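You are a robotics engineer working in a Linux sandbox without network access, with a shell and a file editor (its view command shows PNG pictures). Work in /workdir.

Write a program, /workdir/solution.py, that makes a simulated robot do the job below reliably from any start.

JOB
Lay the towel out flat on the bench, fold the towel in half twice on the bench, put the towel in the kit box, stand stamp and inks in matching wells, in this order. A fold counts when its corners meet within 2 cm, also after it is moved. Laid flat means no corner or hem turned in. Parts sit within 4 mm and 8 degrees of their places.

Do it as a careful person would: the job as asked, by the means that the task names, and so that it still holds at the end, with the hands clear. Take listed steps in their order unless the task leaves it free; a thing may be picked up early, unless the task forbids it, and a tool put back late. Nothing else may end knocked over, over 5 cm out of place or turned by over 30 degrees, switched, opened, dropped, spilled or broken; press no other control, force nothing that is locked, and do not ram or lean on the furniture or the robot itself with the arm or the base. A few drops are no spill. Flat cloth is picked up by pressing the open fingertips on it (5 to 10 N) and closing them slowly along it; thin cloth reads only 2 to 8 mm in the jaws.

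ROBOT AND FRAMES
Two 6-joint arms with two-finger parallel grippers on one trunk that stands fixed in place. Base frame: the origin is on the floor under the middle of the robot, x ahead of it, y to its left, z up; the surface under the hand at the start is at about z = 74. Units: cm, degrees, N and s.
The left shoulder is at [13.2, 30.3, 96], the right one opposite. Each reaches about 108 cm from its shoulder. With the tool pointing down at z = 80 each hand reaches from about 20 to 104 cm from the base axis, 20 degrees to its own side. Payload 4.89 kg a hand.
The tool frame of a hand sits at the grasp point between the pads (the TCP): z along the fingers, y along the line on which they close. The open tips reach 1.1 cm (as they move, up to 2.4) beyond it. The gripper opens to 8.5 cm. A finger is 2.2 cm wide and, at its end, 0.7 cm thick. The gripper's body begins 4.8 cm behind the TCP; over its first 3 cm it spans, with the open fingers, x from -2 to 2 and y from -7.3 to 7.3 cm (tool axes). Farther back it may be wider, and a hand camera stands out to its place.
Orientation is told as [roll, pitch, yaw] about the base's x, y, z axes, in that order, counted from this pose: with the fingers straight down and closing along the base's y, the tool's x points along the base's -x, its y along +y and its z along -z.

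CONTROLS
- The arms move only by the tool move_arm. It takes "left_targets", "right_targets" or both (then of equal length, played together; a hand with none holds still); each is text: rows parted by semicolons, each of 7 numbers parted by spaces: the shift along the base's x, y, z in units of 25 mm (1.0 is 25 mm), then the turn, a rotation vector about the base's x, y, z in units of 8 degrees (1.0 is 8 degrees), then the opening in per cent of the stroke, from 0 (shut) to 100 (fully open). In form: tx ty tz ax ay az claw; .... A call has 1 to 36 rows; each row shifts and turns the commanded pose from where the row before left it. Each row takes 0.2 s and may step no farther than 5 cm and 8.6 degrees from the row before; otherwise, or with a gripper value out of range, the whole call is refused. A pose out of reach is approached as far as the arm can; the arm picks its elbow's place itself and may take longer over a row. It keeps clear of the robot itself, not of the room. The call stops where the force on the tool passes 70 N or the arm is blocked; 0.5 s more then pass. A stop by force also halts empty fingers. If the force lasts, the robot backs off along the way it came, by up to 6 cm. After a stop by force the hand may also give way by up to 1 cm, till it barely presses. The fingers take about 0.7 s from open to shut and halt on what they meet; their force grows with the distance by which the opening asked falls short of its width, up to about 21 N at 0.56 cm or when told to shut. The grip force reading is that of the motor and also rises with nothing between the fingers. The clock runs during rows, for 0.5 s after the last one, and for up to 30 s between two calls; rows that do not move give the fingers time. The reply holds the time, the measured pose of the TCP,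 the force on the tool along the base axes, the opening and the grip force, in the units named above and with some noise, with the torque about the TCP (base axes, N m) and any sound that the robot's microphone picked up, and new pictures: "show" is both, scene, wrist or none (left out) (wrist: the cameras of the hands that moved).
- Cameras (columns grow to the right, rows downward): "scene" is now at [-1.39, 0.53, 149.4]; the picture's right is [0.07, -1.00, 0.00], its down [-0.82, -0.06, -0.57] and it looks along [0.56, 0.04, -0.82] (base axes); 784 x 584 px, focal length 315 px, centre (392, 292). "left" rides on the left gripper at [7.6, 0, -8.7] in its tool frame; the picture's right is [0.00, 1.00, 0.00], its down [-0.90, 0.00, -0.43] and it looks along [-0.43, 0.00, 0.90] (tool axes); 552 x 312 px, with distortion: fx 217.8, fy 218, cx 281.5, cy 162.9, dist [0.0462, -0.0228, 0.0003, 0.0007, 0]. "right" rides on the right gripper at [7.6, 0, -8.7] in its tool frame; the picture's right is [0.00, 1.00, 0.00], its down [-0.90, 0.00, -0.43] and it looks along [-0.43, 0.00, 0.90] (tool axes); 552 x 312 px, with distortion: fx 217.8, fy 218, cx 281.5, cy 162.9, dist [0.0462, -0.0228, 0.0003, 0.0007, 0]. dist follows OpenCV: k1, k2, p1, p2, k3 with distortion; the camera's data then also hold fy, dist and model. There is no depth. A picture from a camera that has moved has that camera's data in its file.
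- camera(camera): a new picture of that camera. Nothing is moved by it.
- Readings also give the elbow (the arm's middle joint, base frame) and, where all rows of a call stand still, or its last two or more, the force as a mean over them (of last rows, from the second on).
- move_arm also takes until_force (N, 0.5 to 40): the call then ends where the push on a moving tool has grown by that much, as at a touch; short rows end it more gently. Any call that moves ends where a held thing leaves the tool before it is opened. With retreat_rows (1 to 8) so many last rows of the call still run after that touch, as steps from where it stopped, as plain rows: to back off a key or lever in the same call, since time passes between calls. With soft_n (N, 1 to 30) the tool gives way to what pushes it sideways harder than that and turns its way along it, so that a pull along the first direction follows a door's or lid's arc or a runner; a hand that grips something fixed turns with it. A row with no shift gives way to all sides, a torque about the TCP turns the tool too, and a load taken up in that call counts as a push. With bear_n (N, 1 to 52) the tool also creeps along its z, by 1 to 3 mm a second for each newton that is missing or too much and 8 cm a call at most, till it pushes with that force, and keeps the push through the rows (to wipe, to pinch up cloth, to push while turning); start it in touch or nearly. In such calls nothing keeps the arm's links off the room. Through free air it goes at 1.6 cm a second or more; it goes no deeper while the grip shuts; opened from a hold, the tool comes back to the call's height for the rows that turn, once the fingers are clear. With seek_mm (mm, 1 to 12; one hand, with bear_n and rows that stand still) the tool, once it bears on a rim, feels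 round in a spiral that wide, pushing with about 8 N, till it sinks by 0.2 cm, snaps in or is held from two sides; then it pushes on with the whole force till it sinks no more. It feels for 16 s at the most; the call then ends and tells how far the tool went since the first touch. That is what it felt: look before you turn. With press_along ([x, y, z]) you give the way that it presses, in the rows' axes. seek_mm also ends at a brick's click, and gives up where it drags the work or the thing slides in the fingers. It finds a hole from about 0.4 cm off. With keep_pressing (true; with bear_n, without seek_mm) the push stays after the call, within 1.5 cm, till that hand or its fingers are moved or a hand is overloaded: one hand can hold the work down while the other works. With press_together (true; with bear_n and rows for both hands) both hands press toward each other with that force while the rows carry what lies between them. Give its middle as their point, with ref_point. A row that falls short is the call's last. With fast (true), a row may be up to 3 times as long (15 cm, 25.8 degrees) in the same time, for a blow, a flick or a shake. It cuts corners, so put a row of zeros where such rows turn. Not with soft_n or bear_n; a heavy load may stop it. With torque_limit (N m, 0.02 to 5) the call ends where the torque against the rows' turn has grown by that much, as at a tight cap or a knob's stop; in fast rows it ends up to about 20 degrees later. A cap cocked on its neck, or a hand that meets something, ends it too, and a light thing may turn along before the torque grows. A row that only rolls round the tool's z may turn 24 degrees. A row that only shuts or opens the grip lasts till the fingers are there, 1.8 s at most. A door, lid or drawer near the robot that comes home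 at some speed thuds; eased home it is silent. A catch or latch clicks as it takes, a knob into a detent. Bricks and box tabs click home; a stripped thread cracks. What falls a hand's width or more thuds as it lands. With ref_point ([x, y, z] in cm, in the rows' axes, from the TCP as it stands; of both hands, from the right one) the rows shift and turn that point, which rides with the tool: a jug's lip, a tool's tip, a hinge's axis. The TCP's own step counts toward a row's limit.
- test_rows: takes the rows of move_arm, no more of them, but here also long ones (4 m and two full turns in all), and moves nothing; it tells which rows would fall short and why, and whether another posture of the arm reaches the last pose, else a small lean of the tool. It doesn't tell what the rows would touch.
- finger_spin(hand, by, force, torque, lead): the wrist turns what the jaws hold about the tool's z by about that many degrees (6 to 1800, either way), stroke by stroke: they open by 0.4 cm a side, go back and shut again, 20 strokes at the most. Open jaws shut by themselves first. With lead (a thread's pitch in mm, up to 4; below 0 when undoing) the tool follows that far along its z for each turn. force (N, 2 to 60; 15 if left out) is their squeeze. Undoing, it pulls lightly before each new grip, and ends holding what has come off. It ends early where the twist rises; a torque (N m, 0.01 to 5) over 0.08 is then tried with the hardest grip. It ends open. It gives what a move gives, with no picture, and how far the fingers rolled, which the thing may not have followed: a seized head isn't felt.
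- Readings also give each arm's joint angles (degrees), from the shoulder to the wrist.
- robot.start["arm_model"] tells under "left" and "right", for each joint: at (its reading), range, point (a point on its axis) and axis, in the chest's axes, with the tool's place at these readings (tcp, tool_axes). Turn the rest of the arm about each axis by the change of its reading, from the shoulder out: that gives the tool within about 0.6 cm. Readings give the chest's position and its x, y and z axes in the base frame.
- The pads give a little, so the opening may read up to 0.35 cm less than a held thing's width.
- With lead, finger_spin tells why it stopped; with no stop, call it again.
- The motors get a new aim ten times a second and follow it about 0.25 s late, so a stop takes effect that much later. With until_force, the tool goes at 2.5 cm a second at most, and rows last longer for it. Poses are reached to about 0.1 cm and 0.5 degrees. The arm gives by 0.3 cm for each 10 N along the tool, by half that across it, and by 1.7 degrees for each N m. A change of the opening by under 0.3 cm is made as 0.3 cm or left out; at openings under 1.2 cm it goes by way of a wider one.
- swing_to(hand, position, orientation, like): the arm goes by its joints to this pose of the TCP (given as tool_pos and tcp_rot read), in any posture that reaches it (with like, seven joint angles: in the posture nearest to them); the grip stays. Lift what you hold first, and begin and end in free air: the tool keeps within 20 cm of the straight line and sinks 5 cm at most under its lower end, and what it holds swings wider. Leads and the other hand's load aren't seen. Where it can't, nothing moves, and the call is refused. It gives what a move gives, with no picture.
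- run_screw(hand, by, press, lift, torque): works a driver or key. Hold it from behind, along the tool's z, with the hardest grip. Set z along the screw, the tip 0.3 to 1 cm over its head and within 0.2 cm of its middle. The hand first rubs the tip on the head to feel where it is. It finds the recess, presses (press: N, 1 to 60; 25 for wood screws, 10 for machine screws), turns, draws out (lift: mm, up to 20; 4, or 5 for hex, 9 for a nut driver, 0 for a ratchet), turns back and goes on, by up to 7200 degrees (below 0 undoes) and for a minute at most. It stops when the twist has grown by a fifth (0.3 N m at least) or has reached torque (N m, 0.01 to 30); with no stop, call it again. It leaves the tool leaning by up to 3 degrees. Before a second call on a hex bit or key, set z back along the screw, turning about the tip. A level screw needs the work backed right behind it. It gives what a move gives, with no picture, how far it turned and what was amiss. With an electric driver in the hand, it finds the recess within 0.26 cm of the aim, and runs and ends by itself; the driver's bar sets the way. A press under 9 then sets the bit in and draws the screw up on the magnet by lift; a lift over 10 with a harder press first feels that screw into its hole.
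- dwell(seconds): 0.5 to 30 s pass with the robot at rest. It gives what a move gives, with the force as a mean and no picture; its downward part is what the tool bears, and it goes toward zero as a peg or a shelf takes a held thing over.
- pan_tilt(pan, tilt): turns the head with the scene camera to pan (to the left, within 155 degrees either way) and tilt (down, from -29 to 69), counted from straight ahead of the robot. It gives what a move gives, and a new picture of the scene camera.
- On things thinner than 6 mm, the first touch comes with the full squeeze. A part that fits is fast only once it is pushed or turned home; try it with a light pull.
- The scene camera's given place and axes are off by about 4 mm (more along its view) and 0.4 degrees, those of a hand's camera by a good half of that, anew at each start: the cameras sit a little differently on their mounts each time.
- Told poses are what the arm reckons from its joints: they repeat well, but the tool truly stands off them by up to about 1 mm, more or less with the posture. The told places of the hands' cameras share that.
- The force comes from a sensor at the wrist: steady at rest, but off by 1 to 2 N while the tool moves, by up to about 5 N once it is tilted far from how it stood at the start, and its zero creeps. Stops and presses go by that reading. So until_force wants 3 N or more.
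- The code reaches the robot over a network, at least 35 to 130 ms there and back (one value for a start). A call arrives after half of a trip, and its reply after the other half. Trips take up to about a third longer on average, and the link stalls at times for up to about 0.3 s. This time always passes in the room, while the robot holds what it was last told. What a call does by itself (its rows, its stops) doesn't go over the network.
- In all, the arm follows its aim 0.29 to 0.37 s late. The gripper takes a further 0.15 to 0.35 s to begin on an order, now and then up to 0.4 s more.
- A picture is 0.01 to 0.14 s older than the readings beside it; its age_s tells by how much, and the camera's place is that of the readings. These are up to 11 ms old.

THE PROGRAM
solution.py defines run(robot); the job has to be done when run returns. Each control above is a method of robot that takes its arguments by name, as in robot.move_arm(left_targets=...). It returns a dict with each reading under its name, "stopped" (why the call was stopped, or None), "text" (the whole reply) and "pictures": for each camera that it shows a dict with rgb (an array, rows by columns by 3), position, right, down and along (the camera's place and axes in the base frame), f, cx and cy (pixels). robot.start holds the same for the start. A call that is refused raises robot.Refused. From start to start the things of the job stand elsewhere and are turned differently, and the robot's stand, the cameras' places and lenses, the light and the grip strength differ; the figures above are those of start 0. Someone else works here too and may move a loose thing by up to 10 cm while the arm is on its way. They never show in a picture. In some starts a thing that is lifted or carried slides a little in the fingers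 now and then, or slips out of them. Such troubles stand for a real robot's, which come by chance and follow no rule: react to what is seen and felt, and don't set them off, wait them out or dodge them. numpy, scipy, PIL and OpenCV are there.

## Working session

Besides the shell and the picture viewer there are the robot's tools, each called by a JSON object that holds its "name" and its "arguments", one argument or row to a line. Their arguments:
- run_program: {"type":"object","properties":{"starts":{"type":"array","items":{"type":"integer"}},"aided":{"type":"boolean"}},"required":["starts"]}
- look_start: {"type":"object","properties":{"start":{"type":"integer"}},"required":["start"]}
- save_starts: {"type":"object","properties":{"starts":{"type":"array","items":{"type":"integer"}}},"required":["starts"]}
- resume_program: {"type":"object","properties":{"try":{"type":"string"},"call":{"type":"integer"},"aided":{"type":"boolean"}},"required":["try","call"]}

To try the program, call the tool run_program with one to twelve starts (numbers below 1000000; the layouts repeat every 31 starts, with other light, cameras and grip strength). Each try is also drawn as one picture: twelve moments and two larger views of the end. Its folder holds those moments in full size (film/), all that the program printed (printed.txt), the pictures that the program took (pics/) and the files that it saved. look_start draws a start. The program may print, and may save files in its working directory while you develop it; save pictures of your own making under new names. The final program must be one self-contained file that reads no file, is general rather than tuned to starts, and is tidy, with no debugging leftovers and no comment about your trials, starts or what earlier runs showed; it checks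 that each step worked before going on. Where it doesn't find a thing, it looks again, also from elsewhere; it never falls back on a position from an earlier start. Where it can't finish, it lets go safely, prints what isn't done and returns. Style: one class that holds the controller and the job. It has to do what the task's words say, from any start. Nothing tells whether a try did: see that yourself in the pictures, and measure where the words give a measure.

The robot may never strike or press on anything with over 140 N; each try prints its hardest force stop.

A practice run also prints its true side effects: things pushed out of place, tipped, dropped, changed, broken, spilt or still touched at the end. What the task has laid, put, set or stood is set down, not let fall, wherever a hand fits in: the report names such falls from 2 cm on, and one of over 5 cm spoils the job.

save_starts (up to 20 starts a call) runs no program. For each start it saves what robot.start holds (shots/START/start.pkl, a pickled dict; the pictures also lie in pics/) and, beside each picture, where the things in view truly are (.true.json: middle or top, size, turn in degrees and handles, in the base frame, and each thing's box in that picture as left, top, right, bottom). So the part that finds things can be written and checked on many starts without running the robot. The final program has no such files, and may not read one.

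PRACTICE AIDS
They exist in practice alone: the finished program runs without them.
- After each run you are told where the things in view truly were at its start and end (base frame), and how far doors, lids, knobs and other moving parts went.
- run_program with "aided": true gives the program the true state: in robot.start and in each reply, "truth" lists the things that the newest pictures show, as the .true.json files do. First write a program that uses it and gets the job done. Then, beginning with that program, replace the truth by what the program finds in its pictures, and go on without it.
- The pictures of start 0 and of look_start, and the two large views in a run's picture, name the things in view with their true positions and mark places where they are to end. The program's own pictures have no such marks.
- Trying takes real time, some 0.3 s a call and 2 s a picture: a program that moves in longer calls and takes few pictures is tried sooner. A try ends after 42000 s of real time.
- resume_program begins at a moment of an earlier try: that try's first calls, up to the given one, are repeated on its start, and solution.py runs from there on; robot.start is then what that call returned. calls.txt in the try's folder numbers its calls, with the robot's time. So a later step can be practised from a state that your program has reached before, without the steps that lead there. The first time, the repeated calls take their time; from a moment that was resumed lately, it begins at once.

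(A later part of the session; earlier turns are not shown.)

```bash
cd /workdir; sed -n 1,150p src/50_towel_hold.py; cat dev/gaps.py | cut -c1-330
```

```text
    # ------------------------------------------------------------------ handling cloth

    def plan_grips(self, tips, bite=BITES[0], held=None):
        """The best way to pinch a tip with each of these hands, beside those `held`; or None."""
        options = {hand: list(self.grips_on(hand, tip, bite)) for hand, tip in tips.items()}
        options.update({hand: [grip] for hand, grip in (held or {}).items()})
        return self.cheapest(options, bite + 0.8)

    def grips_on(self, hand, tip, bite):
        """The ways to pinch a tip that leave the wrist free to turn it as far as planned.

        One finger stands on the cloth and the other sweeps the tip toward it.
        """
        now, hem = self.pose(hand)[3], tip.hem
        for swing in (0, 15, -15, 30, -30, 42, -42):
            out = self.toward(self.heading(tip.out) + swing)
            across, turns, slant = self.leftward(out), np.zeros(2), 0.0
            if hem:
                slant = np.clip(np.degrees(np.arcsin(SIDE[hand] * out @ hem.left)), 0, 60)
                turns += hem.turn + self.wrap(self.heading(hem.out) - self.heading(out))
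                turns[1] += hem.way * SIDE[hand] * slant
            inset = 2.2 * np.sin(np.radians(swing)) * min(abs(swing) / 45, 1)
            middle = tip.point + inset * across - (bite - 0.8) / 2 * out
            for pose in self.stances(hand, middle, out, 2.0, bite + 0.8):
                twist = abs(self.posture(hand, pose).twist + turns).max()
                if twist < WRIST_RANGE:
                    cost = (abs(swing) / 30 + (np.hypot(*pose[4:6]) / 30) ** 2 + twist / 600
                            + abs(pose[3] - now) / 900)
                    yield SimpleNamespace(pose=pose, out=out, bite=bite, cost=cost, tip=tip, slant=slant,
                                          hung_yaw=pose[3] + turns[0], last_yaw=pose[3] + turns[1])

    def was_laid(self, tip):
        return any(self.gap(tip.point, place) < 6.5 for place in self.laid)

    def stances(self, hand, middle, out, roll, opening, ways=(1,)):
        """The poses that set both fingertips on the bench round a point, one further `out`.

        They lean across the jaws, away from the arm's base (way 1) or toward it (way -1).
        """
        feet = middle + np.outer((-1, 0, 1), (opening / 2 + 0.4) * out)
        if self.footing(feet) < 1.7:
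            return
        outward = self.leftward(out)
        outward *= np.sign(outward @ (middle - self.arms[hand].base[:2]))
        for yaw, way in product(self.heading(out) + np.array([-90, 90]), ways):
            lean, across = 0 if way > 0 else 7, way * outward
            while lean < MAX_LEAN:
                heel = min(lean / 12, 1.0) * across
                pose = self.at(middle + heel, BENCH_Z, yaw, lean * across - roll * out)
                easy = self.comfortable(hand, self.shifted(pose, z=BENCH_Z + 2))
                if easy and self.headroom(pose, opening) > 0.5:
                    yield self.unwound(hand, pose)
                lean += 7 if easy or way < 0 or not lean else 2

    def close_up(self, grips):
        """For each hand, a closer look at the tip that it is about to pinch."""
        poses = {hand: self.viewpoint(hand, grip.tip.point - grip.tip.out, 22, [grip.pose[3]])
                 for hand, grip in grips.items()}
        self.travel(poses, over=BENCH_Z + 8, opening=STROKE)
        return {hand: self.same_tip(self.silhouette([self.picture(hand)], grip.tip.point, 13, 0.07),
                                    grip.tip) for hand, grip in grips.items()}

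    def same_tip(self, shape, tip, within=4.0):
        """A tip seen before, moved to where a closer view shows it."""
        tips = [other for other in (self.tips_of(shape) if shape else [])
                if self.gap(other.point, tip.point) < within and other.out @ tip.out > 0.2]
        if not tips:
            raise RuntimeError("the towel is not where it was")
        same = min(tips, key=lambda other: other.blunt + self.gap(other.point, tip.point) / 3)
        return self.changed(tip, point=same.point, out=tip.out if same.out @ tip.out > 0.85 else same.out)

    def pinch(self, grips, thickness=0.0):
        """Press the open fingertips on the cloth and shut them, the inner one staying in place."""
        self.touch_down({hand: grip.pose for hand, grip in grips.items()},
                        {hand: grip.bite + 0.8 for hand, grip in grips.items()})
        force, rows = (10, 10) if thickness else (8, 7)
        self.stroke({hand: grip.out for hand, grip in grips.items()}, 0.0, force, (4, rows, 3),
                    thickness)
        self.lift(grips, 1.5, step=1.0)

    def touch_down(self, poses, openings):
        """Bring the hands over these poses and lower each until its fingertips rest there."""
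        self.opening.update(openings)
        self.travel({hand: self.shifted(pose, z=BENCH_Z + 2.8) for hand, pose in poses.items()},
                    over=BENCH_Z + 9)
        self.settle(poses)

    def settle(self, poses):
        for hand, pose in poses.items():
            self.move({hand: [self.shifted(pose, z=BENCH_Z - 1.2)]}, step=0.4, ease=1, until_force=3.5)

    def stroke(self, ways, opening, force, timing, thickness=0.0):
        """Bear on the cloth and move the jaws, one finger staying put and one going its way.

        `timing` counts the rows before, during and after the jaws' motion.
        """
        before, during, after = timing
        rows = {}
        for hand, way in ways.items():
            widths = np.linspace(self.opening[hand], opening, during + 1)
            widths = np.pad(widths, (before, after), "edge")
            shifts = widths / 2 - 0.005 * (-1) ** np.arange(len(widths))
            sinking = self.shortening(np.maximum(widths, widths[0]))
            changes = np.column_stack([np.outer(shifts, way), -sinking, 0 * widths,
                                       -np.outer(self.roll_over(thickness, widths), way)])
            rows[hand] = self.rows_along(hand, self.pose(hand) + changes - changes[0])
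            rows[hand][:, 6] = 100 * widths[1:] / STROKE
            self.opening[hand] = opening
        if self.send(rows, bear_n=force)["stopped"] and during > 3:
            self.opening.update({hand: self.width(hand) for hand in ways})
            self.stroke(ways, opening, force, (before, during - 2, after), thickness)

    @staticmethod
    def roll_over(step, opening):
        """The roll that sets the outer fingertip lower than the inner one by this step."""
        return np.minimum(np.degrees(step / (opening + 0.7)), 16 * abs(step))

    @staticmethod
    def shortening(opening):
        """How far the fingertips draw back as the jaws open."""
        return 1.3 * (np.maximum(opening, 0) / STROKE) ** 2.5

    def lift(self, hands, by, **options):
        return self.move({hand: [self.raised(self.pose(hand), by)] for hand in hands}, **options)

    def holding(self):
        return [hand for hand in HANDS if self.opening[hand] == 0 and self.width(hand) > 0.06]

    def carry(self, paths, **options):
        """A move with cloth in the hands, which must still be there afterwards."""
        self.go(paths, **options)
        if set(paths) - set(self.holding()):
            raise RuntimeError("the towel slipped from a hand")

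    def laying_pose(self, hand, point, z, yaw, out):
        """A pose for setting an edge down with the fingers sloping along the cloth."""
        other, now = OTHER[hand], self.posture(hand, self.pose(hand)).twist
        beside = self.shifted(self.risen(other, z), point - self.pose(hand)[:2], z)
        for slope in (35, 28, 20, 10, 0):
            pose = self.leaned(hand, self.at(point, z, yaw, -slope * out))
            twist = now + self.wrap(self.posture(hand, pose).twist - now)
            excess = twist - np.clip(twist, -WRIST_RANGE, WRIST_RANGE)
            pose[3] -= excess
            if (abs(excess) < 12 and not self.posture(hand, pose).cramped
                    and not self.overhang(hand, self.shifted(pose, 2.5 * out))
                    and self.room_between({hand: pose, other: beside}) > ARM_GAP
                    and min(self.headroom(self.shifted(pose, by), 1.6) for by in (0, 2 * out)) > 0.7):
                break
        return pose


BAD=3.2; Dev.phase=''; ROUGH_TOLERANCE=STRIP_TOLERANCE=PAD_TOLERANCE=9; Dev.inner=None
F_=lambda v:' '.join('%4.1f'%x for x in v)
def C_(j): return np.array(j.truth['towel']['own_corners'])
def K_(j,tag):
    if 'towel' not in j.truth: return
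    k=C_(j); p=j.plan; c=p.crease
    if j.phase=='f1':
        w=j.toward(p.berth.heading); A=np.array([[*w,0],[*j.leftward(w),0],[0,0,1]]); D=(k[::-1]-k)[j.inner]; s=str(r1(D@A.T)).replace(' ',''); D=D[None]
    else:
        k=k[j.order]; D=k[:,None]-k[None]; m=(j.pose('left')+j.pose('right'))/2
        if tag=='hang': u=j.unit((j.pose('left')-m)[:2]); q=np.c_[m[2]-k[:,2],abs((k[:,:2]-m[:2])@u)+8.6]
        else:
            o,w=(c.middle,j.toward(c.heading)) if tag in('pin','start') else (p.berth.end,j.toward(p.berth.heading)); q=abs((k[:,:2]-o)@np.c_[w,j.leftward(w)])+[0,8.6]
        d=q-q.mean(0); d=q-q[1:3].mean(0); s='len %s out %s at %s'%(F_(d[:,0]),F_(d[:,1]),F_(q[1:3].mean(0)))+(' z '+F_(k[:,2]-74.1) if tag!='hang' else '')
    log('>> K',j.phase+'.'+tag,j.n,s,'| %.1f/%.1f'%(np.linalg.norm(D[...,:2],axis=2).max(),np.linalg.norm(D,axis=2).max()),'| top',round(j.truth['towel']['top_z']-74,1),'w',*[j.width(h) for h in HANDS])
    if tag=='see' and np.linalg.norm(D[...,:2],axis=2).max()>BAD: j.bad=True
def around(name,pre=None,post=None):
    f=getattr(Dev,name)
    def wrapper(self,*a,**k):
        if pre: pre(self,*a)
        r=f(self,*a,**k)
        if post: post(self,r,*a)
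        return r
    setattr(Dev,name,wrapper)
I_=lambda v:str(np.round(v).astype(int).tolist()).replace(' ','')
def _pick(j,p,grasp):
    c=p.crease; j.phase={1:'f1',2:'f2',4:'bx'}[c.layers]; j.plan=p; j.leg=0; H=p.holds
    log('>> PLAN '+{OVER_BRINK:'brink',OVER_WALL:'wall',WITH_SWING:'swing'}.get(p.berth.profile,'down')+' %s>%s c%.1f sense %d/%d span %.1f drop %.1f'%(r1([*c.middle,c.heading]),I_([*p.berth.end,p.berth.heading]),p.cost,p.sense,c.sense,c.span,c.drop),*[I_([H[0][h].turn,H[0][h].lean,H[-1][h].lean,H[-1][h].tilt]) for h in HANDS])
    if 'towel' in j.truth:
        j.picture('scene'); under=(C_(j)[:,:2]-c.middle)@j.toward(c.heading)*p.sense>0
        if c.layers==1: j.inner=under
        if c.layers==2: j.order=[int(np.argmax((j.inner==i)&(under==b))) for i,b in((0,1),(1,1),(1,0),(0,0))]; K_(j,'start')
around('pick_up',_pick,lambda j,*a:j.phase!='f1' and K_(j,'pin'))
def _post(j,*a):
    if j.phase in('f2','bx') and j.leg==0: K_(j,'hang')
    j.leg=1
around('carry',None,_post)
def _seen(j,s,*a):
    j.bad=False; K_(j,'see'); b=j.box_round(s); j.keep('shape%03d'%j.n,dict(tag=j.phase,outline=s.outline,cut=s.cut,truth=j.truth.get('towel'),end=j.plan.berth.end,heading=j.plan.berth.heading))
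    if b: log('>> V',j.phase,j.n,'sides',F_(b.sides),'miss',F_(b.missing),'stray %.1f'%b.stray,'area %.0f'%s.area,'cut',s.cut.sum(),*(['depth %.1f'%j.depth_in_bay(s.outline).min()] if j.phase=='bx' else []))
    if j.bad: raise RuntimeError('truly bad')
around('checked',_seen)
def folds(j,shape):
    j.call('pan_tilt',pan=j.heading(j.site.centre+j.box.centre),tilt=48.)
    j.box_towel(j.fold_across(j.fold_lengthwise(shape))); log('>> BOXED',j.n,round(j.state['time']))
```

```bash
cd /workdir; cat dev/z.py | cut -c1-260; cat dev/harness.py | cut -c1-220; cat tmp/sm.py; cat dev/k.sh; grep -n "def find_towel" -A16 src/40_towel_see.py
```

```text
@guarded
def run(j):
    P=j.robot.start['pictures']['scene']['position']; D=np.linalg.norm(np.array(KEYS)-P,axis=1); j.idx=int(D.argmin() if D.min()<.03 else abs(P[0])*100+.5); j.var=j.idx%len(VARS); log('>> VAR',j.var); exec(VARS[j.var][1],globals())
    j.survey(); log('>> @site',j.site.centre,j.site.angle)
    try:
        j.phase=''; shape=j.lay_flat(); log('>> FLAT',j.n,'%d'%j.state['time']); folds(j,shape)
    except RuntimeError as e: log('>> ERR',j.n,str(e)[:100])
    except Late: log('>> ERR late')
class Late(Exception): pass
def _limited(self,*a):
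    if not self.phase and self.state['time']>FLAT_BY: raise Late()
FLAT_BY=230
around('find_towel',_limited)
def _skew(j,s,*a):
    b=j.box_round(s); k=C_(j)
    if b: log('>> SKEW',j.n,'seen %+.1f %+.1f'%(j.gap(*b.corners[[0,2]])-58.49,j.gap(*b.corners[[1,3]])-58.49),'true %+.1f %+.1f'%(j.gap(k[0],k[2])-58.49,j.gap(k[1],k[3])-58.49),'top %.1f'%(j.truth['towel']['top_z']-74),'miss',F_(b.missing))
around('scan',None,_skew)
def _lifted(j,r,poses,way):
    if j.phase!='f2': return
    a,b=poses
    j.go({h:[j.shifted(poses[h],z=79)] for h in HANDS},step=1.); j.picture(b); log('>> LIFTED',j.n,b,j.width(b),j.width(a))
_so=Dev.smooth_out
Dev.smooth_out=lambda j,s,t:_so(j,s,max(t,LAX))
LAX=0
Dev.limit=760
FLAT_BY=450

import builtins, pickle, time, sys, traceback
np.set_printoptions(precision=1, suppress=True, linewidth=200)
def log(*a):
    with open('log.txt','a') as f: builtins.print(*a,file=f)
def r1(v): return np.round(np.asarray(v,float),1).tolist()
class Dev(KitJob):
    def __init__(self, robot):
        super().__init__(robot); self.n=0; self.truth={}; self.t0=time.time(); self.note(robot.start,'start')
    def note(self,r,control):
        for t in r.get('truth') or []: self.truth[t['name']+('_top' if 'top' in t else '')]=t
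        with open('states.pkl','ab') as f: pickle.dump((self.n,control,{k:v for k,v in self.state.items() if k not in('pictures','truth')},dict(self.truth),dict(self.mount_error)),f)
    limit=1000
    def call(self, control, **kw):
        if self.state['time']-self.robot.start['time']>self.limit: raise TimeoutError('late')
        names=[f.name for f in traceback.extract_stack()[:-1] if f.name not in('call','send','move','go','run','<module>','<dictcomp>','<listcomp>','picture','wrapper') and hasattr(self,f.name)]
        try: r=super().call(control,**kw)
        except self.robot.Refused as e:
            log('REFUSED',control,'/'.join(names),str(e)[:200]); raise
        self.n+=1; self.note(r,control); s=self.state
        hands=[h for h in HANDS if h+'_targets' in kw]
        log(f"{self.n} t{s['time']:.0f} r{time.time()-self.t0:.0f}",'/'.join(names[-3:]),kw.get('camera',''),*[f"{h[0]}{r1(self.pose(h))} F{r1(s[h+'_force'])} w{s[h+'_grip_width']}".replace(', ',',') for h in hands],(r.g
        if 'seek_mm' in kw: log('   ',[l for l in r['text'].split('\n') if 'touch' in l or 'felt' in l or 'drag' in l])
        if getattr(self,'watch',None) and hands: t=self.truth[self.watch]; log('      ',t['centre'],t['yaw'],t['tilt'],self.truth['kit box']['centre'],self.truth['kit box']['yaw'],np.round(self.pose('right'),2).tolist(),
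        return r
    def tw(self,tag=''):
        t=self.truth.get('towel')
        if t: log('   TOWEL',tag,str(t['own_corners']).replace(', ',','),t['lies_open'],t['top_z'])
    def keep(self,name,obj):
        pickle.dump(obj,open(name+'.pkl','wb'))
def guarded(f):
    def run(robot):
        j=Dev(robot)
        try: f(j)
        except Exception: log(traceback.format_exc()); print('EXC',traceback.format_exc().split(chr(10))[-2][-90:])
    return run
def traced(name):
    f=getattr(KitJob,name)
    def wrapper(self,*a,**k):
        self.keep('ctx%03d'%self.n,{x:v for x,v in vars(self).items() if x in('bench','box','box_home','parts','site','towel_near','mount_error','done','laid','wood_seen')}) if name in('find_towel',) else None
        n0=self.n
        try: r=f(self,*a,**k)
        except RuntimeError as e: log('>>',name,'FAILED at',self.n,str(e)[:90]); raise
        if name in('find_towel','scan'):
            b=self.box_round(r); t=self.truth.get('towel',{})
            if b and t and r.area>1400:
                K=np.array(t['own_corners']); W=self.unit(np.roll(b.corners,-1,0)-b.corners); o=[]
                for i,c in enumerate(b.corners):
                    k=K[np.linalg.norm(K[:,:2]-c,axis=1).argmin()]; o.append(r1([(k[:2]-c)@W[i],-(k[:2]-c)@W[i-1],k[2]-74.1,b.missing[i]]))
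                log('>> CORN',name,self.n,str(o).replace(' ',''))
            log('>> SEEN',self.n,'area',round(r.area/16.27),'true',t.get('lies_open'),*([b.sides,b.missing,round(b.stray,1)] if b else []),'Z',*([np.array(t['own_corners'])[:,2]-74.1,np.linalg.norm(np.diff(np.array(t['ow
            self.draw(r,f'v{self.n:03d}')
        elif name=='pinch':
            K=np.array(self.truth['towel']['own_corners']) if 'towel' in self.truth else np.zeros((1,3)); out=[]
            for h,g in a[0].items():
                d=K-self.pose(h)[:3]; i=np.linalg.norm(d,axis=1).argmin()
                out+=[h[0],'w',self.width(h),'c%d'%i,np.array([d[i,:2]@g.out,d[i,:2]@self.leftward(g.out),d[i,2]]),'lean',round(np.hypot(*g.pose[4:6])),'sl',round(getattr(g,'slant',0)),'sw',round(self.wrap(self.heading(g
            log('>> pinch',self.n,*out)
        elif name in('release','put_down'): self.tw()
        if name=='iron_at': log('>> SCOOP',n0,self.n,*[f"{h[0]} {r1(f.flaw.point)} {round(self.heading(f.out))} {f.flaw.size:.1f}".replace(', ',',') for h,f in a[0].items()],'passes',None)
        if name=='spread': log('>> spread',self.n,'side',a[0]['left'].tip.hem.side,'way',a[0]['left'].tip.hem.way)
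        if name=='tauten': log('>> span',round(r,1))
        if name in('trail','put_down','slide'): log('>>',name,'done',self.n)
        return r
    setattr(Dev,name,wrapper)
for name in('find_towel','pinch','release','spread','draw_out','trail','put_down','slide','iron_at','scan','tauten'): traced(name)
def _sil(self,pictures,*a):
    self.last=pictures; return KitJob.silhouette(self,pictures,*a)
def _draw(self,shape,name):
    g=self.grid_around(shape.centre,36,0.2,74.25); W=0; I=0
    for p in self.last:
        rgb,v=self.sample(p,g.points); ray=g.points-p.position; w=(v*(ray[...,2]**2/(ray**2).sum(2))**16)[...,None]; W=W+w; I=I+w*rgb
    im=np.clip(I/(W+1e-30),0,255).astype(np.uint8)[::-1,::-1,::-1].copy()
    px=lambda p:tuple(int(round(v)) for v in (len(im)-1-(np.asarray(p)[:2]-g.origin)/g.cell)[::-1])
    for p,c in zip(shape.outline[::4],shape.cut[::4]): cv2.circle(im,px(p),0,(0,0,255) if c else (0,255,0))
    for t in self.tips_of(shape):
        if t.angle<140: cv2.putText(im,str(round(t.angle)),px(t.point+3*t.out+[-1,2]),0,.35,(0,0,160))
    for i,c in enumerate(self.truth.get('towel',{}).get('own_corners',[])): cv2.circle(im,px(c),3,(255,0,255))
    cv2.putText(im,name,(3,12),0,.45,(0,0,0)); cv2.imwrite(name+'.png',im)
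Dev.silhouette=_sil; Dev.draw=_draw
def resumed(f):
    """for resume_program: finds the earlier try by its start state and restores the job's memory"""
    def run(robot):
        import zlib,base64
        saved=pickle.loads(zlib.decompress(base64.b64decode(SAVED)))
        key=min(saved,key=lambda k:abs(saved[k][0]['time']-robot.start['time'])*0.05+np.linalg.norm(np.subtract(saved[k][0]['left_tool_pos'],robot.start['left_tool_pos']))+np.linalg.norm(np.subtract(saved[k][0]['right_to
        st,ctx=saved[key]
        robot.start.setdefault('arm_model',st['arm_model'])
        for k,v in st.items(): robot.start.setdefault(k,v)
        j=Dev(robot); vars(j).update(ctx); j.key=key; j.box_home=ctx.get('box_home',j.box.centre); log('>> resumed',key)
        j.bench.grid=j.grid(ROOM,0.5,BENCH_Z); j.bench.inside=np.minimum(np.float32(j.bench.inside),j.bench.grid.points[...,0]-20); j.bench.clear=np.float32(j.bench.clear)
        for h in HANDS:
            if j.width(h)<1: j.opening[h]=0.0
        try: f(j)
        except Exception: log(traceback.format_exc()); print('EXC',traceback.format_exc().split(chr(10))[-2][-90:])
    return run
def gaps(j,tag):
    if 'towel' not in j.truth: return
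    K=np.array(j.truth['towel']['own_corners']); d=lambda a,b:round(float(np.linalg.norm(K[a]-K[b])),1)
    A=np.array([[*j.site.ahead,0],[*j.site.left,0],[0,0,1]]); low=K[:,2].argmin()
    log('>> GAP',tag,j.n,'03/12',d(0,3),d(1,2),*(['01/23',d(0,1),d(2,3),'02/13',d(0,2),d(1,3),str(r1((K-[*K[low,:2],74.1])@A.T)).replace(' ','')] if d(0,1)<25 else [r1(A@(K[0]-K[3])),r1(A@(K[1]-K[2]))]),'top',round(j.tru
import sys,os; sys.path[:0]=['.','tmp','dev']
import fake, solution as S, numpy as np
j=fake.fake(7); j.__class__=S.Dev; j.n=0; j.idx=0; j.state['time']=0; exec(S.VARS[int(sys.argv[1])][1],vars(S)); S.log=print
sh=fake.shp(j,j.on_site(-5,0),j.site.left,47.3,17.2); j.shape=sh; j.find_towel=lambda *a:fake.shp(j,j.towel_near,j.toward(j.plan.berth.heading),23.6,17.2)
j.truth={'towel':dict(own_corners=[[*j.on_site(-13,s*23.6),74.1] for s in(1,-1,-1,1)],top_z=75)}; j.inner=np.array([1,1,0,0],bool); j.phase='f1'
j.holding=lambda:[h for h in S.HANDS if j.opening[h]==0]; j.checked=lambda s,*a:s; j.keep=lambda *a:0
c=j.changed(j.second_crease(sh,j.site.angle+90),sense=1); j.box_towel(j.fold_across(c))
for d in /workdir/runs/$1_start*; do echo "== ${d##*start}"; grep -E "^>> (${2:-VAR|PLAN|K |LIFTED|ERR|FLAT})" $d/log.txt | cut -c4-170 | awk '{k=$1" "$2; if(k=="K f1.see"&&!s++)next; print}' | sed 's/  */ /g'; done
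97:    def find_towel(self, distance=52):
98-        """The whole outline of the towel, from as many pictures as that takes."""
99-        near = self.towel_near
100-        for _ in range(2):
101-            pictures, target = [], near + [0.0, (distance - 36) / 2]
102-            for _ in range(4):
103-                pictures.append(self.look_at(target, distance))
104-                shape = self.silhouette(pictures, near, 55, 0.15)
105-                if shape is None or shape.cut.sum() < 4:
106-                    break
107-                hidden = shape.outline[shape.cut]
108-                worst = max(hidden, key=lambda p: min(self.gap(p, one.position) for one in pictures))
109-                target = 0.7 * worst + 0.3 * shape.centre
110-            if shape is not None:
111-                self.towel_near = shape.centre
112-                return shape
113-            near = self.map_room().towel
```

```bash
cd /workdir; for r in 140 141 142 143 144; do for d in runs/${r}_*; do echo -n "${d#runs/*_start}:$(grep -a -m1 '>> FLAT' $d/log.txt | awk '{print $4}') "; done; echo; done; grep -a -m1 ">> PLAN" runs/144_*/log.txt | cut -c10-150
```

```text
200: 201:289 202: 204:313 208:276 215:215 217:159 220:203 222: 223:310 224:348 226: 
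108:313 156:133 182:287 187:244 201:270 204:208 208:258 215:228 217:263 220: 223:247 224:321 
108:256 120:195 156:193 182:229 187:201 201:222 204: 208: 215: 217:249 223:200 224:201 
108:280 120: 156: 182:219 187:333 201:230 204: 208: 215: 217:163 223:244 224:202 
108:184 120:143 156:267 182:234 187:216 201:226 215:272 217:263 223:429 224:213 94:181 97:265 
start108/log.txt:>> PLAN brink [79.9, 23.9, -0.9]>[73,23,0] c4.7 sense 1/0 span 42.9 drop 14.7 [-90,0,0,30] [-90,0,0,20]
start120/log.txt:>> PLAN brink [65.8, 29.6, 2.8]>[59,27,0] c3.7 sense 1/0 span 42.7 drop 14.8 [-90,0,0,30] [-90,0,0,30]
start156/log.txt:>> PLAN brink [66.6, 20.0, -2.0]>[58,19,0] c3.7 sense 1/0 span 42.5 drop 14.7 [-90,0,0,30] [-90,0,0,30]
start182/log.txt:>> PLAN brink [66.9, 30.7, 0.7]>[58,29,0] c3.4 sense 1/0 span 43.1 drop 14.9 [-90,0,0,30] [-90,0,0,30]
start187/log.txt:>> PLAN brink [65.5, 16.2, -2.9]>[58,19,0] c3.8 sense 1/0 span 43.2 drop 15.0 [-90,0,0,30] [-90,0,0,30]
start201/log.txt:>> PLAN brink [80.7, 24.0, -3.5]>[73,23,0] c4.5 sense 1/0 span 43.1 drop 14.9 [-90,0,0,30] [-90,0,0,20]
start215/log.txt:>> PLAN brink [69.5, -5.8, 1.4]>[63,-3,0] c2.8 sense 1/0 span 43.0 drop 14.9 [-90,0,0,30] [-90,0,0,30]
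start217/log.txt:>> PLAN swing [85.0, 1.9, 1.9]>[70,-2,-178] c12.6 sense -1/0 span 43.1 drop 14.9 [-90,0,0,-30] [-90,0,0,-30]
start223/log.txt:>> PLAN brink [70.0, 23.4, -1.1]>[64,24,0] c2.3 sense 1/0 span 42.6 drop 14.8 [-90,0,0,30] [-90,0,0,30]
start224/log.txt:>> PLAN swing [68.5, 24.5, 0.7]>[48,24,-179] c5.2 sense -1/0 span 43.3 drop 14.9 [-90,0,0,-10] [-90,0,0,-30]
start94/log.txt:>> PLAN brink [62.3, 21.5, 0.8]>[58,19,0] c3.6 sense 1/0 span 43.0 drop 14.9 [-90,0,0,30] [-90,0,0,30]
start97/log.txt:>> PLAN brink [70.1, 33.5, 1.2]>[63,33,0] c4.9 sense 1/0 span 43.2 drop 14.8 [-90,0,0,30] [-90,0,0,30]
```

```bash
cd /workdir; cp dev/v.py dev/v144.py; cat > dev/v.py <<'EOF'
LAX=2.8; FLAT_BY=330; BAD=5; HEM_INSET=1.8; HEM_LEAN=0; CREASE_BITES[4]=2.3
UP=np.array([0,0,1.]); X3=lambda v:np.append(v[:2],0.)
def L_(j,tag,pic=True):
    if pic: j.picture('scene')
    k=C_(j)[j.order]; D=k[:,None]-k[None]
    log('>> K',tag,j.n,'BO',r1(k[0]-[0,0,74.1]),'rel',str(r1(k[1:]-k[0])).replace(' ',''),'| %.1f/%.1f'%(np.linalg.norm(D[...,:2],axis=2).max(),np.linalg.norm(D,axis=2).max()),'top %.1f'%(j.truth['towel']['top_z']-74),j.truth['towel']['lies_open'],'w',*[j.width(h) for h in HANDS])
    return np.linalg.norm(D[...,:2],axis=2).max()
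def see(j,tag):
    s=j.find_towel(36); return L_(j,tag)
def _flight(j,c,b,t):
    L=KitJob.flight(j,c,b,t)
    if c.layers==1 and MODE in 'bc': L[:,4]=0
    return L
Dev.flight=_flight
def stand(j,hands,way):
    j.settle({h:j.pose(h) for h in hands}); j.stroke(dict.fromkeys(hands,way),4.5,8,(4,4,1)); j.lift(hands,5,step=1.5); [j.picture(h) for h in hands]
def _release(j,op):
    j.ends={h:j.pose(h) for h in HANDS}
    if j.phase!='f1' or MODE not in 'bc': return KitJob.release_ridge(j,op)
    stand(j,HANDS,j.toward(j.plan.berth.heading)); j.move({h:[j.aside(h,j.pose(h))] for h in HANDS})
Dev.release_ridge=_release
def sweep(j,poses,way,op,th):
    roll=j.roll_over(th,op); poses={h:p+[*op/2*way,0,0,*-roll*way] for h,p in poses.items()}
    j.go({h:[j.shifted(p,z=77.5)] for h,p in poses.items()},opening=op); j.settle(poses); [j.picture(h) for h in poses]
    j.stroke(dict.fromkeys(poses,way),0.,10,(4,9,3),th); [j.picture(h) for h in poses]; log('>> SWEPT',j.n,*[j.width(h) for h in poses])
Dev.pinch_crease=lambda j,poses,c:sweep(j,poses,j.toward(c.heading),4.6,.4)
def _bay(j):
    return [SimpleNamespace(end=j.box.bay+7.3*w,heading=j.heading(w),floor=TRAY_Z,profile=OVER_WALL[s:],trouble=6.*s+3*(w[1]>0)) for s in(0,1) for w in(-j.box.across,j.box.across)]
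Dev.berths_in_bay=_bay
def wipe(j,C,u,v):
    h='left'; j.park('right'); sg=np.sign(j.leftward(u)@v); total=sg*(90 if MODE=='b' else 180)
    out=j.unit(u-v) if MODE=='b' else -v
    P=C+23.65*u-3.*out if MODE=='b' else j.ends[h][:2]
    a,b=(P-C)@u,(P-C)@v; r=np.hypot(a,b); be=np.degrees(np.arctan2(b,a)); Q=C-a*u+b*v
    p0=min((j.unwound(h,j.at(P,74,j.heading(out)+t)) for t in(90,-90)),key=lambda p:max(abs(j.posture(h,p).twist),abs(p[3]+total-j.posture(h,j.at(Q,74,0)).bearing)))
    j.travel({h:j.shifted(p0,2*out,80)},opening=4.); sweep(j,{h:p0},out,4.,.2)
    path=[]
    for s in np.linspace(0,1,25):
        al=be+s*(180-2*be); e=min(ELEV,al-be+7,180-be-al+5); R=r-SLACK*min(1,(1-s)*4)
        rad=np.cos(np.radians(al))*u+np.sin(np.radians(al))*v; e_=np.radians(e)
        path.append(j.at(C+R*np.cos(e_)*rad,74+R*np.sin(e_),p0[3]+s*total,(MODE=='c')*.65*max(e-7,0)*rad))
    for i in range(4):
        j.carry({h:path[6*i+(i>0):6*i+7]},step=1.6,ease=3); L_(j,'w%d'%i)
    j.picture(h); j.set_jaws([h],2.2); j.lift([h],6,step=1.5); j.picture(h); j.towel_near=C-12*u+8*v
    if see(j,'f2.see')>9: return
    c=j.crease_at(C-11.8*u+8.6*v,j.heading(-v),17.2,23.6,4); j.find_box(); j.lift_and_lay(c,j.pinch_crease); see(j,'bx.see')
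def framed(j,h,tip,way,n,psi,sgn):
    g,p=np.radians(36),np.radians(psi); way,n=X3(way),X3(n); down=-UP*np.cos(p)-way*np.sin(p); nor=way*np.cos(p)-UP*np.sin(p)
    X=sgn*(n*np.cos(g)+down*np.sin(g)); d=down*np.cos(g)-n*np.sin(g); Z=-(d*np.cos(p)+nor*np.sin(p))
    return j.unwound(h,j.pose_of(np.array(tip),Rotation.from_matrix(np.c_[X,np.cross(Z,X),Z])))
def land(j,h,end,way,floor,prof,sgn):
    n=j.leftward(way); P=[framed(j,h,[*end-b*way,floor+z],way,n,psi,sgn) for b,z,psi in prof]
    j.carry({h:[j.shifted(P[0],z=max(P[0][2],j.pose(h)[2])),P[0]]},step=1.6,ease=6); L_(j,'over')
    j.carry({h:P[1:3]},step=1.6,ease=3); L_(j,'half'); j.carry({h:P[3:]},step=1.6,ease=3); j.towel_near=end-11*way
def cone(j,C,u,v,crease):
    hold=next(H for H in j.holds_on(crease) if abs(min(H.values(),key=lambda g:g.offset).pose[3])<60)
    h=min(hold,key=lambda k:hold[k].offset); o=OTHER[h]; S={k:hold[k].pose for k in((h,o) if MODE=='h' else(h,))}
    if MODE=='h': j.travel({k:j.aside(k,p) for k,p in S.items()},opening=4.6)
    else: j.park(o); S[h]=j.leaned(h,j.at(S[h],75,S[h][3])); j.travel({h:j.shifted(S[h],z=81)})
    j.opening.update({h:6.1,o:3.0}); j.go({k:[j.shifted(p,z=81),j.shifted(p,z=76.5)] for k,p in S.items()}); j.settle(S); j.stroke(dict.fromkeys(S,np.zeros(2)),0.,10,(4,10,3))
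    piv=np.array([*S[h][:2],75.]); ax=np.cross(X3(v),-UP); paths={k:[] for k in S}
    for z,g in((2,0),(7,14),(13,30),(20,36),(29,36)):
        T=Rotation.from_rotvec(g*ax,degrees=True)
        for k,p in S.items(): paths[k].append(j.pose_of(piv+z*UP+(MODE=='o')*g/7*X3(v)-(MODE=='h')*g/8*X3(v)+T.apply(j.shifted(p,z=75)[:3]-piv),T*j.turn_of(p)))
    j.go({k:p[:3] for k,p in paths.items()},step=1.5,ease=3); L_(j,'up'); j.move({k:p[3:] for k,p in paths.items()},step=1.6,ease=3); L_(j,'hang')
    if MODE=='h':
        j.set_jaws([o],3.); p=j.pose(o); j.move({o:[p-[*4*j.fingers_of(p),0,0,0],j.shifted(p,[-2,SIDE[o]*25],p[2]+4)]},step=2.); j.park(o); L_(j,'alone')
    sgn=np.sign(j.turn_of(S[h]).apply([1,0,0])[:2]@v); out,brink=j.bench.edges[2]; way=-out; d=26.
    end=np.array([-brink+d+4,j.box.centre[1]+14.5+20])
    land(j,h,end,way,74,[(d+8,d+3,0),(d+7,.45*d,0),(.6*d+3,.37*d,40),(.25*d+3,3,75),(0,1.5,90)],sgn)
    p=j.pose(h); w=j.toward(j.heading(way)+36); stand(j,[h],w)
    if see(j,'f2.see')>9: return
    j.find_box(); j.travel({h:j.shifted(p,2.6*w,81)},opening=5.2); sweep(j,{h:p},w,5.2,.4); n=j.leftward(way)
    j.carry({h:[framed(j,h,[*end-b*way,74+z],way,n,psi,sgn) for b,z,psi in((0,3,85),(2,9,45),(8,18,10),(14,d+7,0))]},step=1.6,ease=3); L_(j,'bx.hang')
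    way=j.toward(-36); end=j.box.bay+[12.6-3,-9.4+2.2]
    land(j,h,end,way,74.5,[(d+8,d+5,0),(d+7,d+1.5,0),(d,d-1.5,0),(.2*d,.36*d,40),(0,1.5,90)],sgn)
    j.set_jaws([h],4.); j.lift([h],8,step=1.5); see(j,'bx.see')
def second(j,crease):
    k=C_(j); left=k[:,1]>k[:,1].mean(); j.order=[int(np.argmax((j.inner==i)&(left==b))) for i,b in((1,0),(0,0),(0,1),(1,1))]
    u=j.unit(k[left,:2].mean(0)-k[~left,:2].mean(0)); v=j.leftward(u); v*=np.sign(v@j.toward(crease.heading+90)); C=k[:,:2].mean(0)-17.0*v; j.phase='f2'; L_(j,'start')
    wipe(j,C,u,v) if MODE in 'bc' else cone(j,C,u,v,crease)
def folds(j,shape):
    global DABS
    j.call('pan_tilt',pan=j.heading(j.site.centre+j.box.centre),tilt=48.)
    if MODE in 'bc': DABS=DABS[4:] if MODE=='b' else []
    second(j,j.fold_lengthwise(shape))
SLACK=1.
VARS=[('','MODE,ELEV="%s",%s'%x) for x in(('b',42),('b',54),('c',42),('c',54),('b',32),('c',34),('b',66),('o',0),('o',0),('h',0),('h',0),('h',0))]
EOF
python3 dev/keys.py 94 120 156 182 108 201 187 125 151 97 223 215 >> dev/v.py && dev/build.sh dev/harness.py dev/gaps.py dev/z.py dev/v.py && cat > tmp/sm.py <<'EOF'
import sys,os; sys.path[:0]=['.','tmp','dev']
import fake, solution as S, numpy as np
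j=fake.fake(int(sys.argv[2])); j.__class__=S.Dev; j.n=0; j.idx=0; j.state['time']=0; exec(S.VARS[int(sys.argv[1])][1],vars(S)); S.log=lambda *a:a[0].startswith(('>> P','>> S')) and print(*a)
e=-j.bench.edges[2][1]; m=np.array([e+11.6,j.site.centre[1]])
sh=fake.shp(j,m,np.array([0,1.]),47.3,17.2); j.shape=sh; j.find_towel=lambda *a:sh
j.truth={'towel':dict(own_corners=[[*m+[-8.6,s*23.6],74.1] for s in(1,-1,-1,1)],top_z=75,lies_open=1)}; j.inner=np.array([1,1,0,0],bool); j.phase='f1'
j.ends={h:j.at(m+[6.3,S.SIDE[h]*21.4],75,-90) for h in S.HANDS}
j.holding=lambda:[h for h in S.HANDS if j.opening[h]==0]; j.checked=lambda s,*a:s; j.keep=lambda *a:0; S.see=lambda *a:0
_c=j.go
def go(p,**k):
    _c(p,**k); print({h:(np.round(j.pose(h)).astype(int).tolist(),round(j.posture(h,j.pose(h)).twist),round(j.posture(h,j.pose(h)).knuckle[0])) for h in p},round(j.room_between({h:j.pose(h) for h in S.HANDS},1.)))
j.go=go
S.second(j,j.second_crease(sh,90))
EOF
for a in "0 1" "3 27" "9 4"; do echo == $a; OMP_NUM_THREADS=1 python3 tmp/sm.py $a 2>&1 | tail -22 | cut -c1-150; done
```

```text
== 0 1
{'right': ([48, -38, 100, 0, 0, 0], 13, 48)} 41
{'left': ([60, 42, 77, -45, -2, -2], -60, 61)} 43
>> SWEPT 0 0.45
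{'left': ([49, 29, 88, -22, 0, 0], -23, 49)} 41
Traceback (most recent call last):
  File "/workdir/tmp/sm.py", line 13, in <module>
    S.second(j,j.second_crease(sh,90))
    ~~~~~~~~^^^^^^^^^^^^^^^^^^^^^^^^^^
  File "/workdir/solution.py", line 2396, in second
    wipe(j,C,u,v) if MODE in 'bc' else cone(j,C,u,v,crease)
    ~~~~^^^^^^^^^
  File "/workdir/solution.py", line 2358, in wipe
    j.carry({h:path[6*i+(i>0):6*i+7]},step=1.6,ease=3); L_(j,'w%d'%i)
    ~~~~~~~^^^^^^^^^^^^^^^^^^^^^^^^^^^^^^^^^^^^^^^^^^^
  File "/workdir/solution.py", line 2266, in wrapper
    if post: post(self,r,*a)
             ~~~~^^^^^^^^^^^
  File "/workdir/solution.py", line 2279, in _post
    if j.phase in('f2','bx') and j.leg==0: K_(j,'hang')
                                 ^^^^^
AttributeError: 'Dev' object has no attribute 'leg'
== 3 27
Traceback (most recent call last):
  File "/workdir/tmp/sm.py", line 3, in <module>
    j=fake.fake(int(sys.argv[2])); j.__class__=S.Dev; j.n=0; j.idx=0; j.state['time']=0; exec(S.VARS[int(sys.argv[1])][1],vars(S)); S.log=lambda *a:a[
  File "/workdir/tmp/fake.py", line 9, in fake
    j=job(s); j.T=0; j.slack=2; j.low=99; j.W=0.19; j.least={2:.2,4:.25}; j.bites2=(3.4,); j.bites4=(4.,)
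  File "/workdir/dev/off.py", line 8, in job
    j=KitJob(SimpleNamespace(start=st)); b=np.array(LAY[s])+[.3,0]
                                                    ~~~^^^
KeyError: 27
== 9 4
{'right': ([48, -38, 100, 0, 0, 0], 13, 48)} 42
{'left': ([41, 25, 103, -90, 0, -36], -114, 42)} 37
Traceback (most recent call last):
  File "/workdir/tmp/sm.py", line 13, in <module>
    S.second(j,j.second_crease(sh,90))
    ~~~~~~~~^^^^^^^^^^^^^^^^^^^^^^^^^^
  File "/workdir/solution.py", line 2396, in second
    wipe(j,C,u,v) if MODE in 'bc' else cone(j,C,u,v,crease)
                                       ~~~~^^^^^^^^^^^^^^^^
  File "/workdir/solution.py", line 2385, in cone
    land(j,h,end,way,74,[(d+8,d+3,0),(d+7,.45*d,0),(.6*d+3,.37*d,40),(.25*d+3,3,75),(0,1.5,90)],sgn)
    ~~~~^^^^^^^^^^^^^^^^^^^^^^^^^^^^^^^^^^^^^^^^^^^^^^^^^^^^^^^^^^^^^^^^^^^^^^^^^^^^^^^^^^^^^^^^^^^^
  File "/workdir/solution.py", line 2368, in land
    j.carry({h:[j.shifted(P[0],z=max(P[0][2],j.pose(h)[2])),P[0]]},step=1.6,ease=6); L_(j,'over')
    ~~~~~~~^^^^^^^^^^^^^^^^^^^^^^^^^^^^^^^^^^^^^^^^^^^^^^^^^^^^^^^^^^^^^^^^^^^^^^^^
  File "/workdir/solution.py", line 2266, in wrapper
    if post: post(self,r,*a)
             ~~~~^^^^^^^^^^^
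  File "/workdir/solution.py", line 2279, in _post
    if j.phase in('f2','bx') and j.leg==0: K_(j,'hang')
                                 ^^^^^
AttributeError: 'Dev' object has no attribute 'leg'
```

```bash
cd /workdir; sed -i 's/j.idx=0; /j.idx=0; j.leg=1; /' tmp/sm.py; for a in "0 1" "3 3" "9 4" "11 29" "7 1"; do echo == $a; OMP_NUM_THREADS=1 python3 tmp/sm.py $a 2>&1 | tail -18 | tr -d "'" | sed 's/, /,/g' | cut -c1-130; done
```

```text
== 0 1
{right: ([48,-38,100,0,0,0],13,48)} 41
{left: ([60,42,77,-45,-2,-2],-60,61)} 43
>> SWEPT 0 0.45
{left: ([49,29,88,-22,0,0],-23,49)} 41
{left: ([45,19,88,0,0,0],13,45)} 41
{left: ([49,9,88,23,0,0],46,49)} 37
{left: ([58,-2,76,45,0,0],74,58)} 27
>> PLAN wall [58.2,7.2,-0.0]>[59,-29,-90] c1.3 sense 1/1 span 19.2 drop 14.9 [-90,0,9,0] [90,0,0,10]
{right: ([58,-2,81,90,0,0],65,58),left: ([58,17,81,-90,0,0],-78,58)} 8
{right: ([61,-2,78,90,-4,0],66,63),left: ([61,17,78,-90,-4,0],-79,63)} 8
>> SWEPT 0 0.45 0.45
{left: ([58,17,80,-90,0,0],-78,58),right: ([58,-2,80,90,0,0],65,58)} 8
{left: ([69,-7,94,-180,0,-10],-155,69),right: ([49,-7,94,0,0,0],-25,49)} 4
{left: ([69,-29,76,-180,9,0],-138,64),right: ([49,-29,76,0,0,10],6,49)} 4
== 3 3
{right: ([48,-38,100,0,0,0],13,48)} 41
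{left: ([60,50,77,-90,-2,0],-112,62)} 44
>> SWEPT 0 0.45
{left: ([51,38,90,-45,-20,18],-43,60)} 42
{left: ([48,29,91,0,-31,0],0,62)} 42
{left: ([50,20,89,45,-19,-18],43,59)} 42
{left: ([58,8,76,90,0,0],111,58)} 36
>> PLAN wall [58.2,17.2,-0.0]>[59,-18,-90] c1.0 sense 1/1 span 19.2 drop 14.9 [-90,0,0,10] [90,0,0,10]
{right: ([58,8,81,90,0,0],57,58),left: ([58,27,81,-90,0,0],-88,58)} 8
{right: ([61,8,78,90,-4,0],59,63),left: ([61,27,77,-90,-4,0],-88,63)} 8
>> SWEPT 0 0.45 0.45
{left: ([58,27,80,-90,0,0],-88,58),right: ([58,8,80,90,0,0],57,58)} 8
{left: ([69,3,95,-180,0,0],-159,69),right: ([49,4,95,0,0,10],-31,49)} 3
{left: ([69,-18,76,-180,0,10],-142,69),right: ([49,-18,76,0,0,10],-8,49)} 3
== 9 4
{left: ([64,34,76,0,-21,0],-4,73),right: ([50,34,76,0,7,0],-52,47)} 3
{left: ([67,34,88,0,9,0],-5,63),right: ([56,34,81,0,37,0],-51,40)} 3
{right: ([48,-38,100,0,0,0],13,48)} 42
{left: ([41,25,103,-90,0,-36],-114,42)} 37
{left: ([57,25,84,-66,6,-27],-76,54)} 43
{left: ([76,25,76,-54,0,0],-51,76)} 42
{left: ([78,26,77,-54,-3,-2],-53,79)} 42
>> SWEPT 0 0.45
{left: ([62,25,107,-90,0,-36],-105,62)} 43
{left: ([46,6,105,-126,-21,-29],-120,55)} 37
{left: ([52,2,99,-126,-21,-29],-117,62)} 34
{left: ([73,-14,76,-90,0,0],-59,73)} 25
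== 11 29
{right: ([64,-6,76,0,-21,0],-17,73),left: ([50,-6,77,0,7,0],37,47)} 3
{right: ([67,-6,88,0,9,0],-21,63),left: ([56,-6,81,0,37,0],35,40)} 3
{left: ([48,56,100,0,0,0],-36,48)} 37
{right: ([42,-15,103,-90,0,-36],-132,42)} 29
{right: ([57,-15,84,-66,6,-27],-94,54)} 35
{right: ([75,-15,76,-54,0,0],-65,76)} 41
{right: ([78,-14,77,-54,-3,-2],-66,79)} 40
>> SWEPT 0 0.45
{right: ([62,-15,107,-90,0,-36],-122,62)} 35
{right: ([46,-34,105,-126,-21,-29],-141,55)} 41
{right: ([52,-38,99,-126,-21,-29],-135,62)} 41
{right: ([73,-54,76,-90,0,0],-69,73)} 46
== 7 1
{left: ([48,56,100,0,0,0],-36,48)} 41
{right: ([59,19,77,0,0,0],-40,59)} 26
{right: ([54,19,88,0,30,0],-45,41)} 16
{right: ([37,10,103,-90,0,-36],-151,36)} 11
{right: ([52,10,84,-66,6,-27],-115,49)} 21
{right: ([71,10,76,-54,0,0],-84,71)} 31
{right: ([73,12,77,-54,-3,-2],-84,74)} 31
>> SWEPT 0 0.45
{right: ([56,10,107,-90,4,-32],-139,55)} 20
{right: ([41,-8,106,-126,-21,-29],-164,50)} 31
{right: ([47,-13,99,-126,-21,-29],-158,57)} 36
{right: ([68,-28,76,-90,0,0],-90,68)} 44
```

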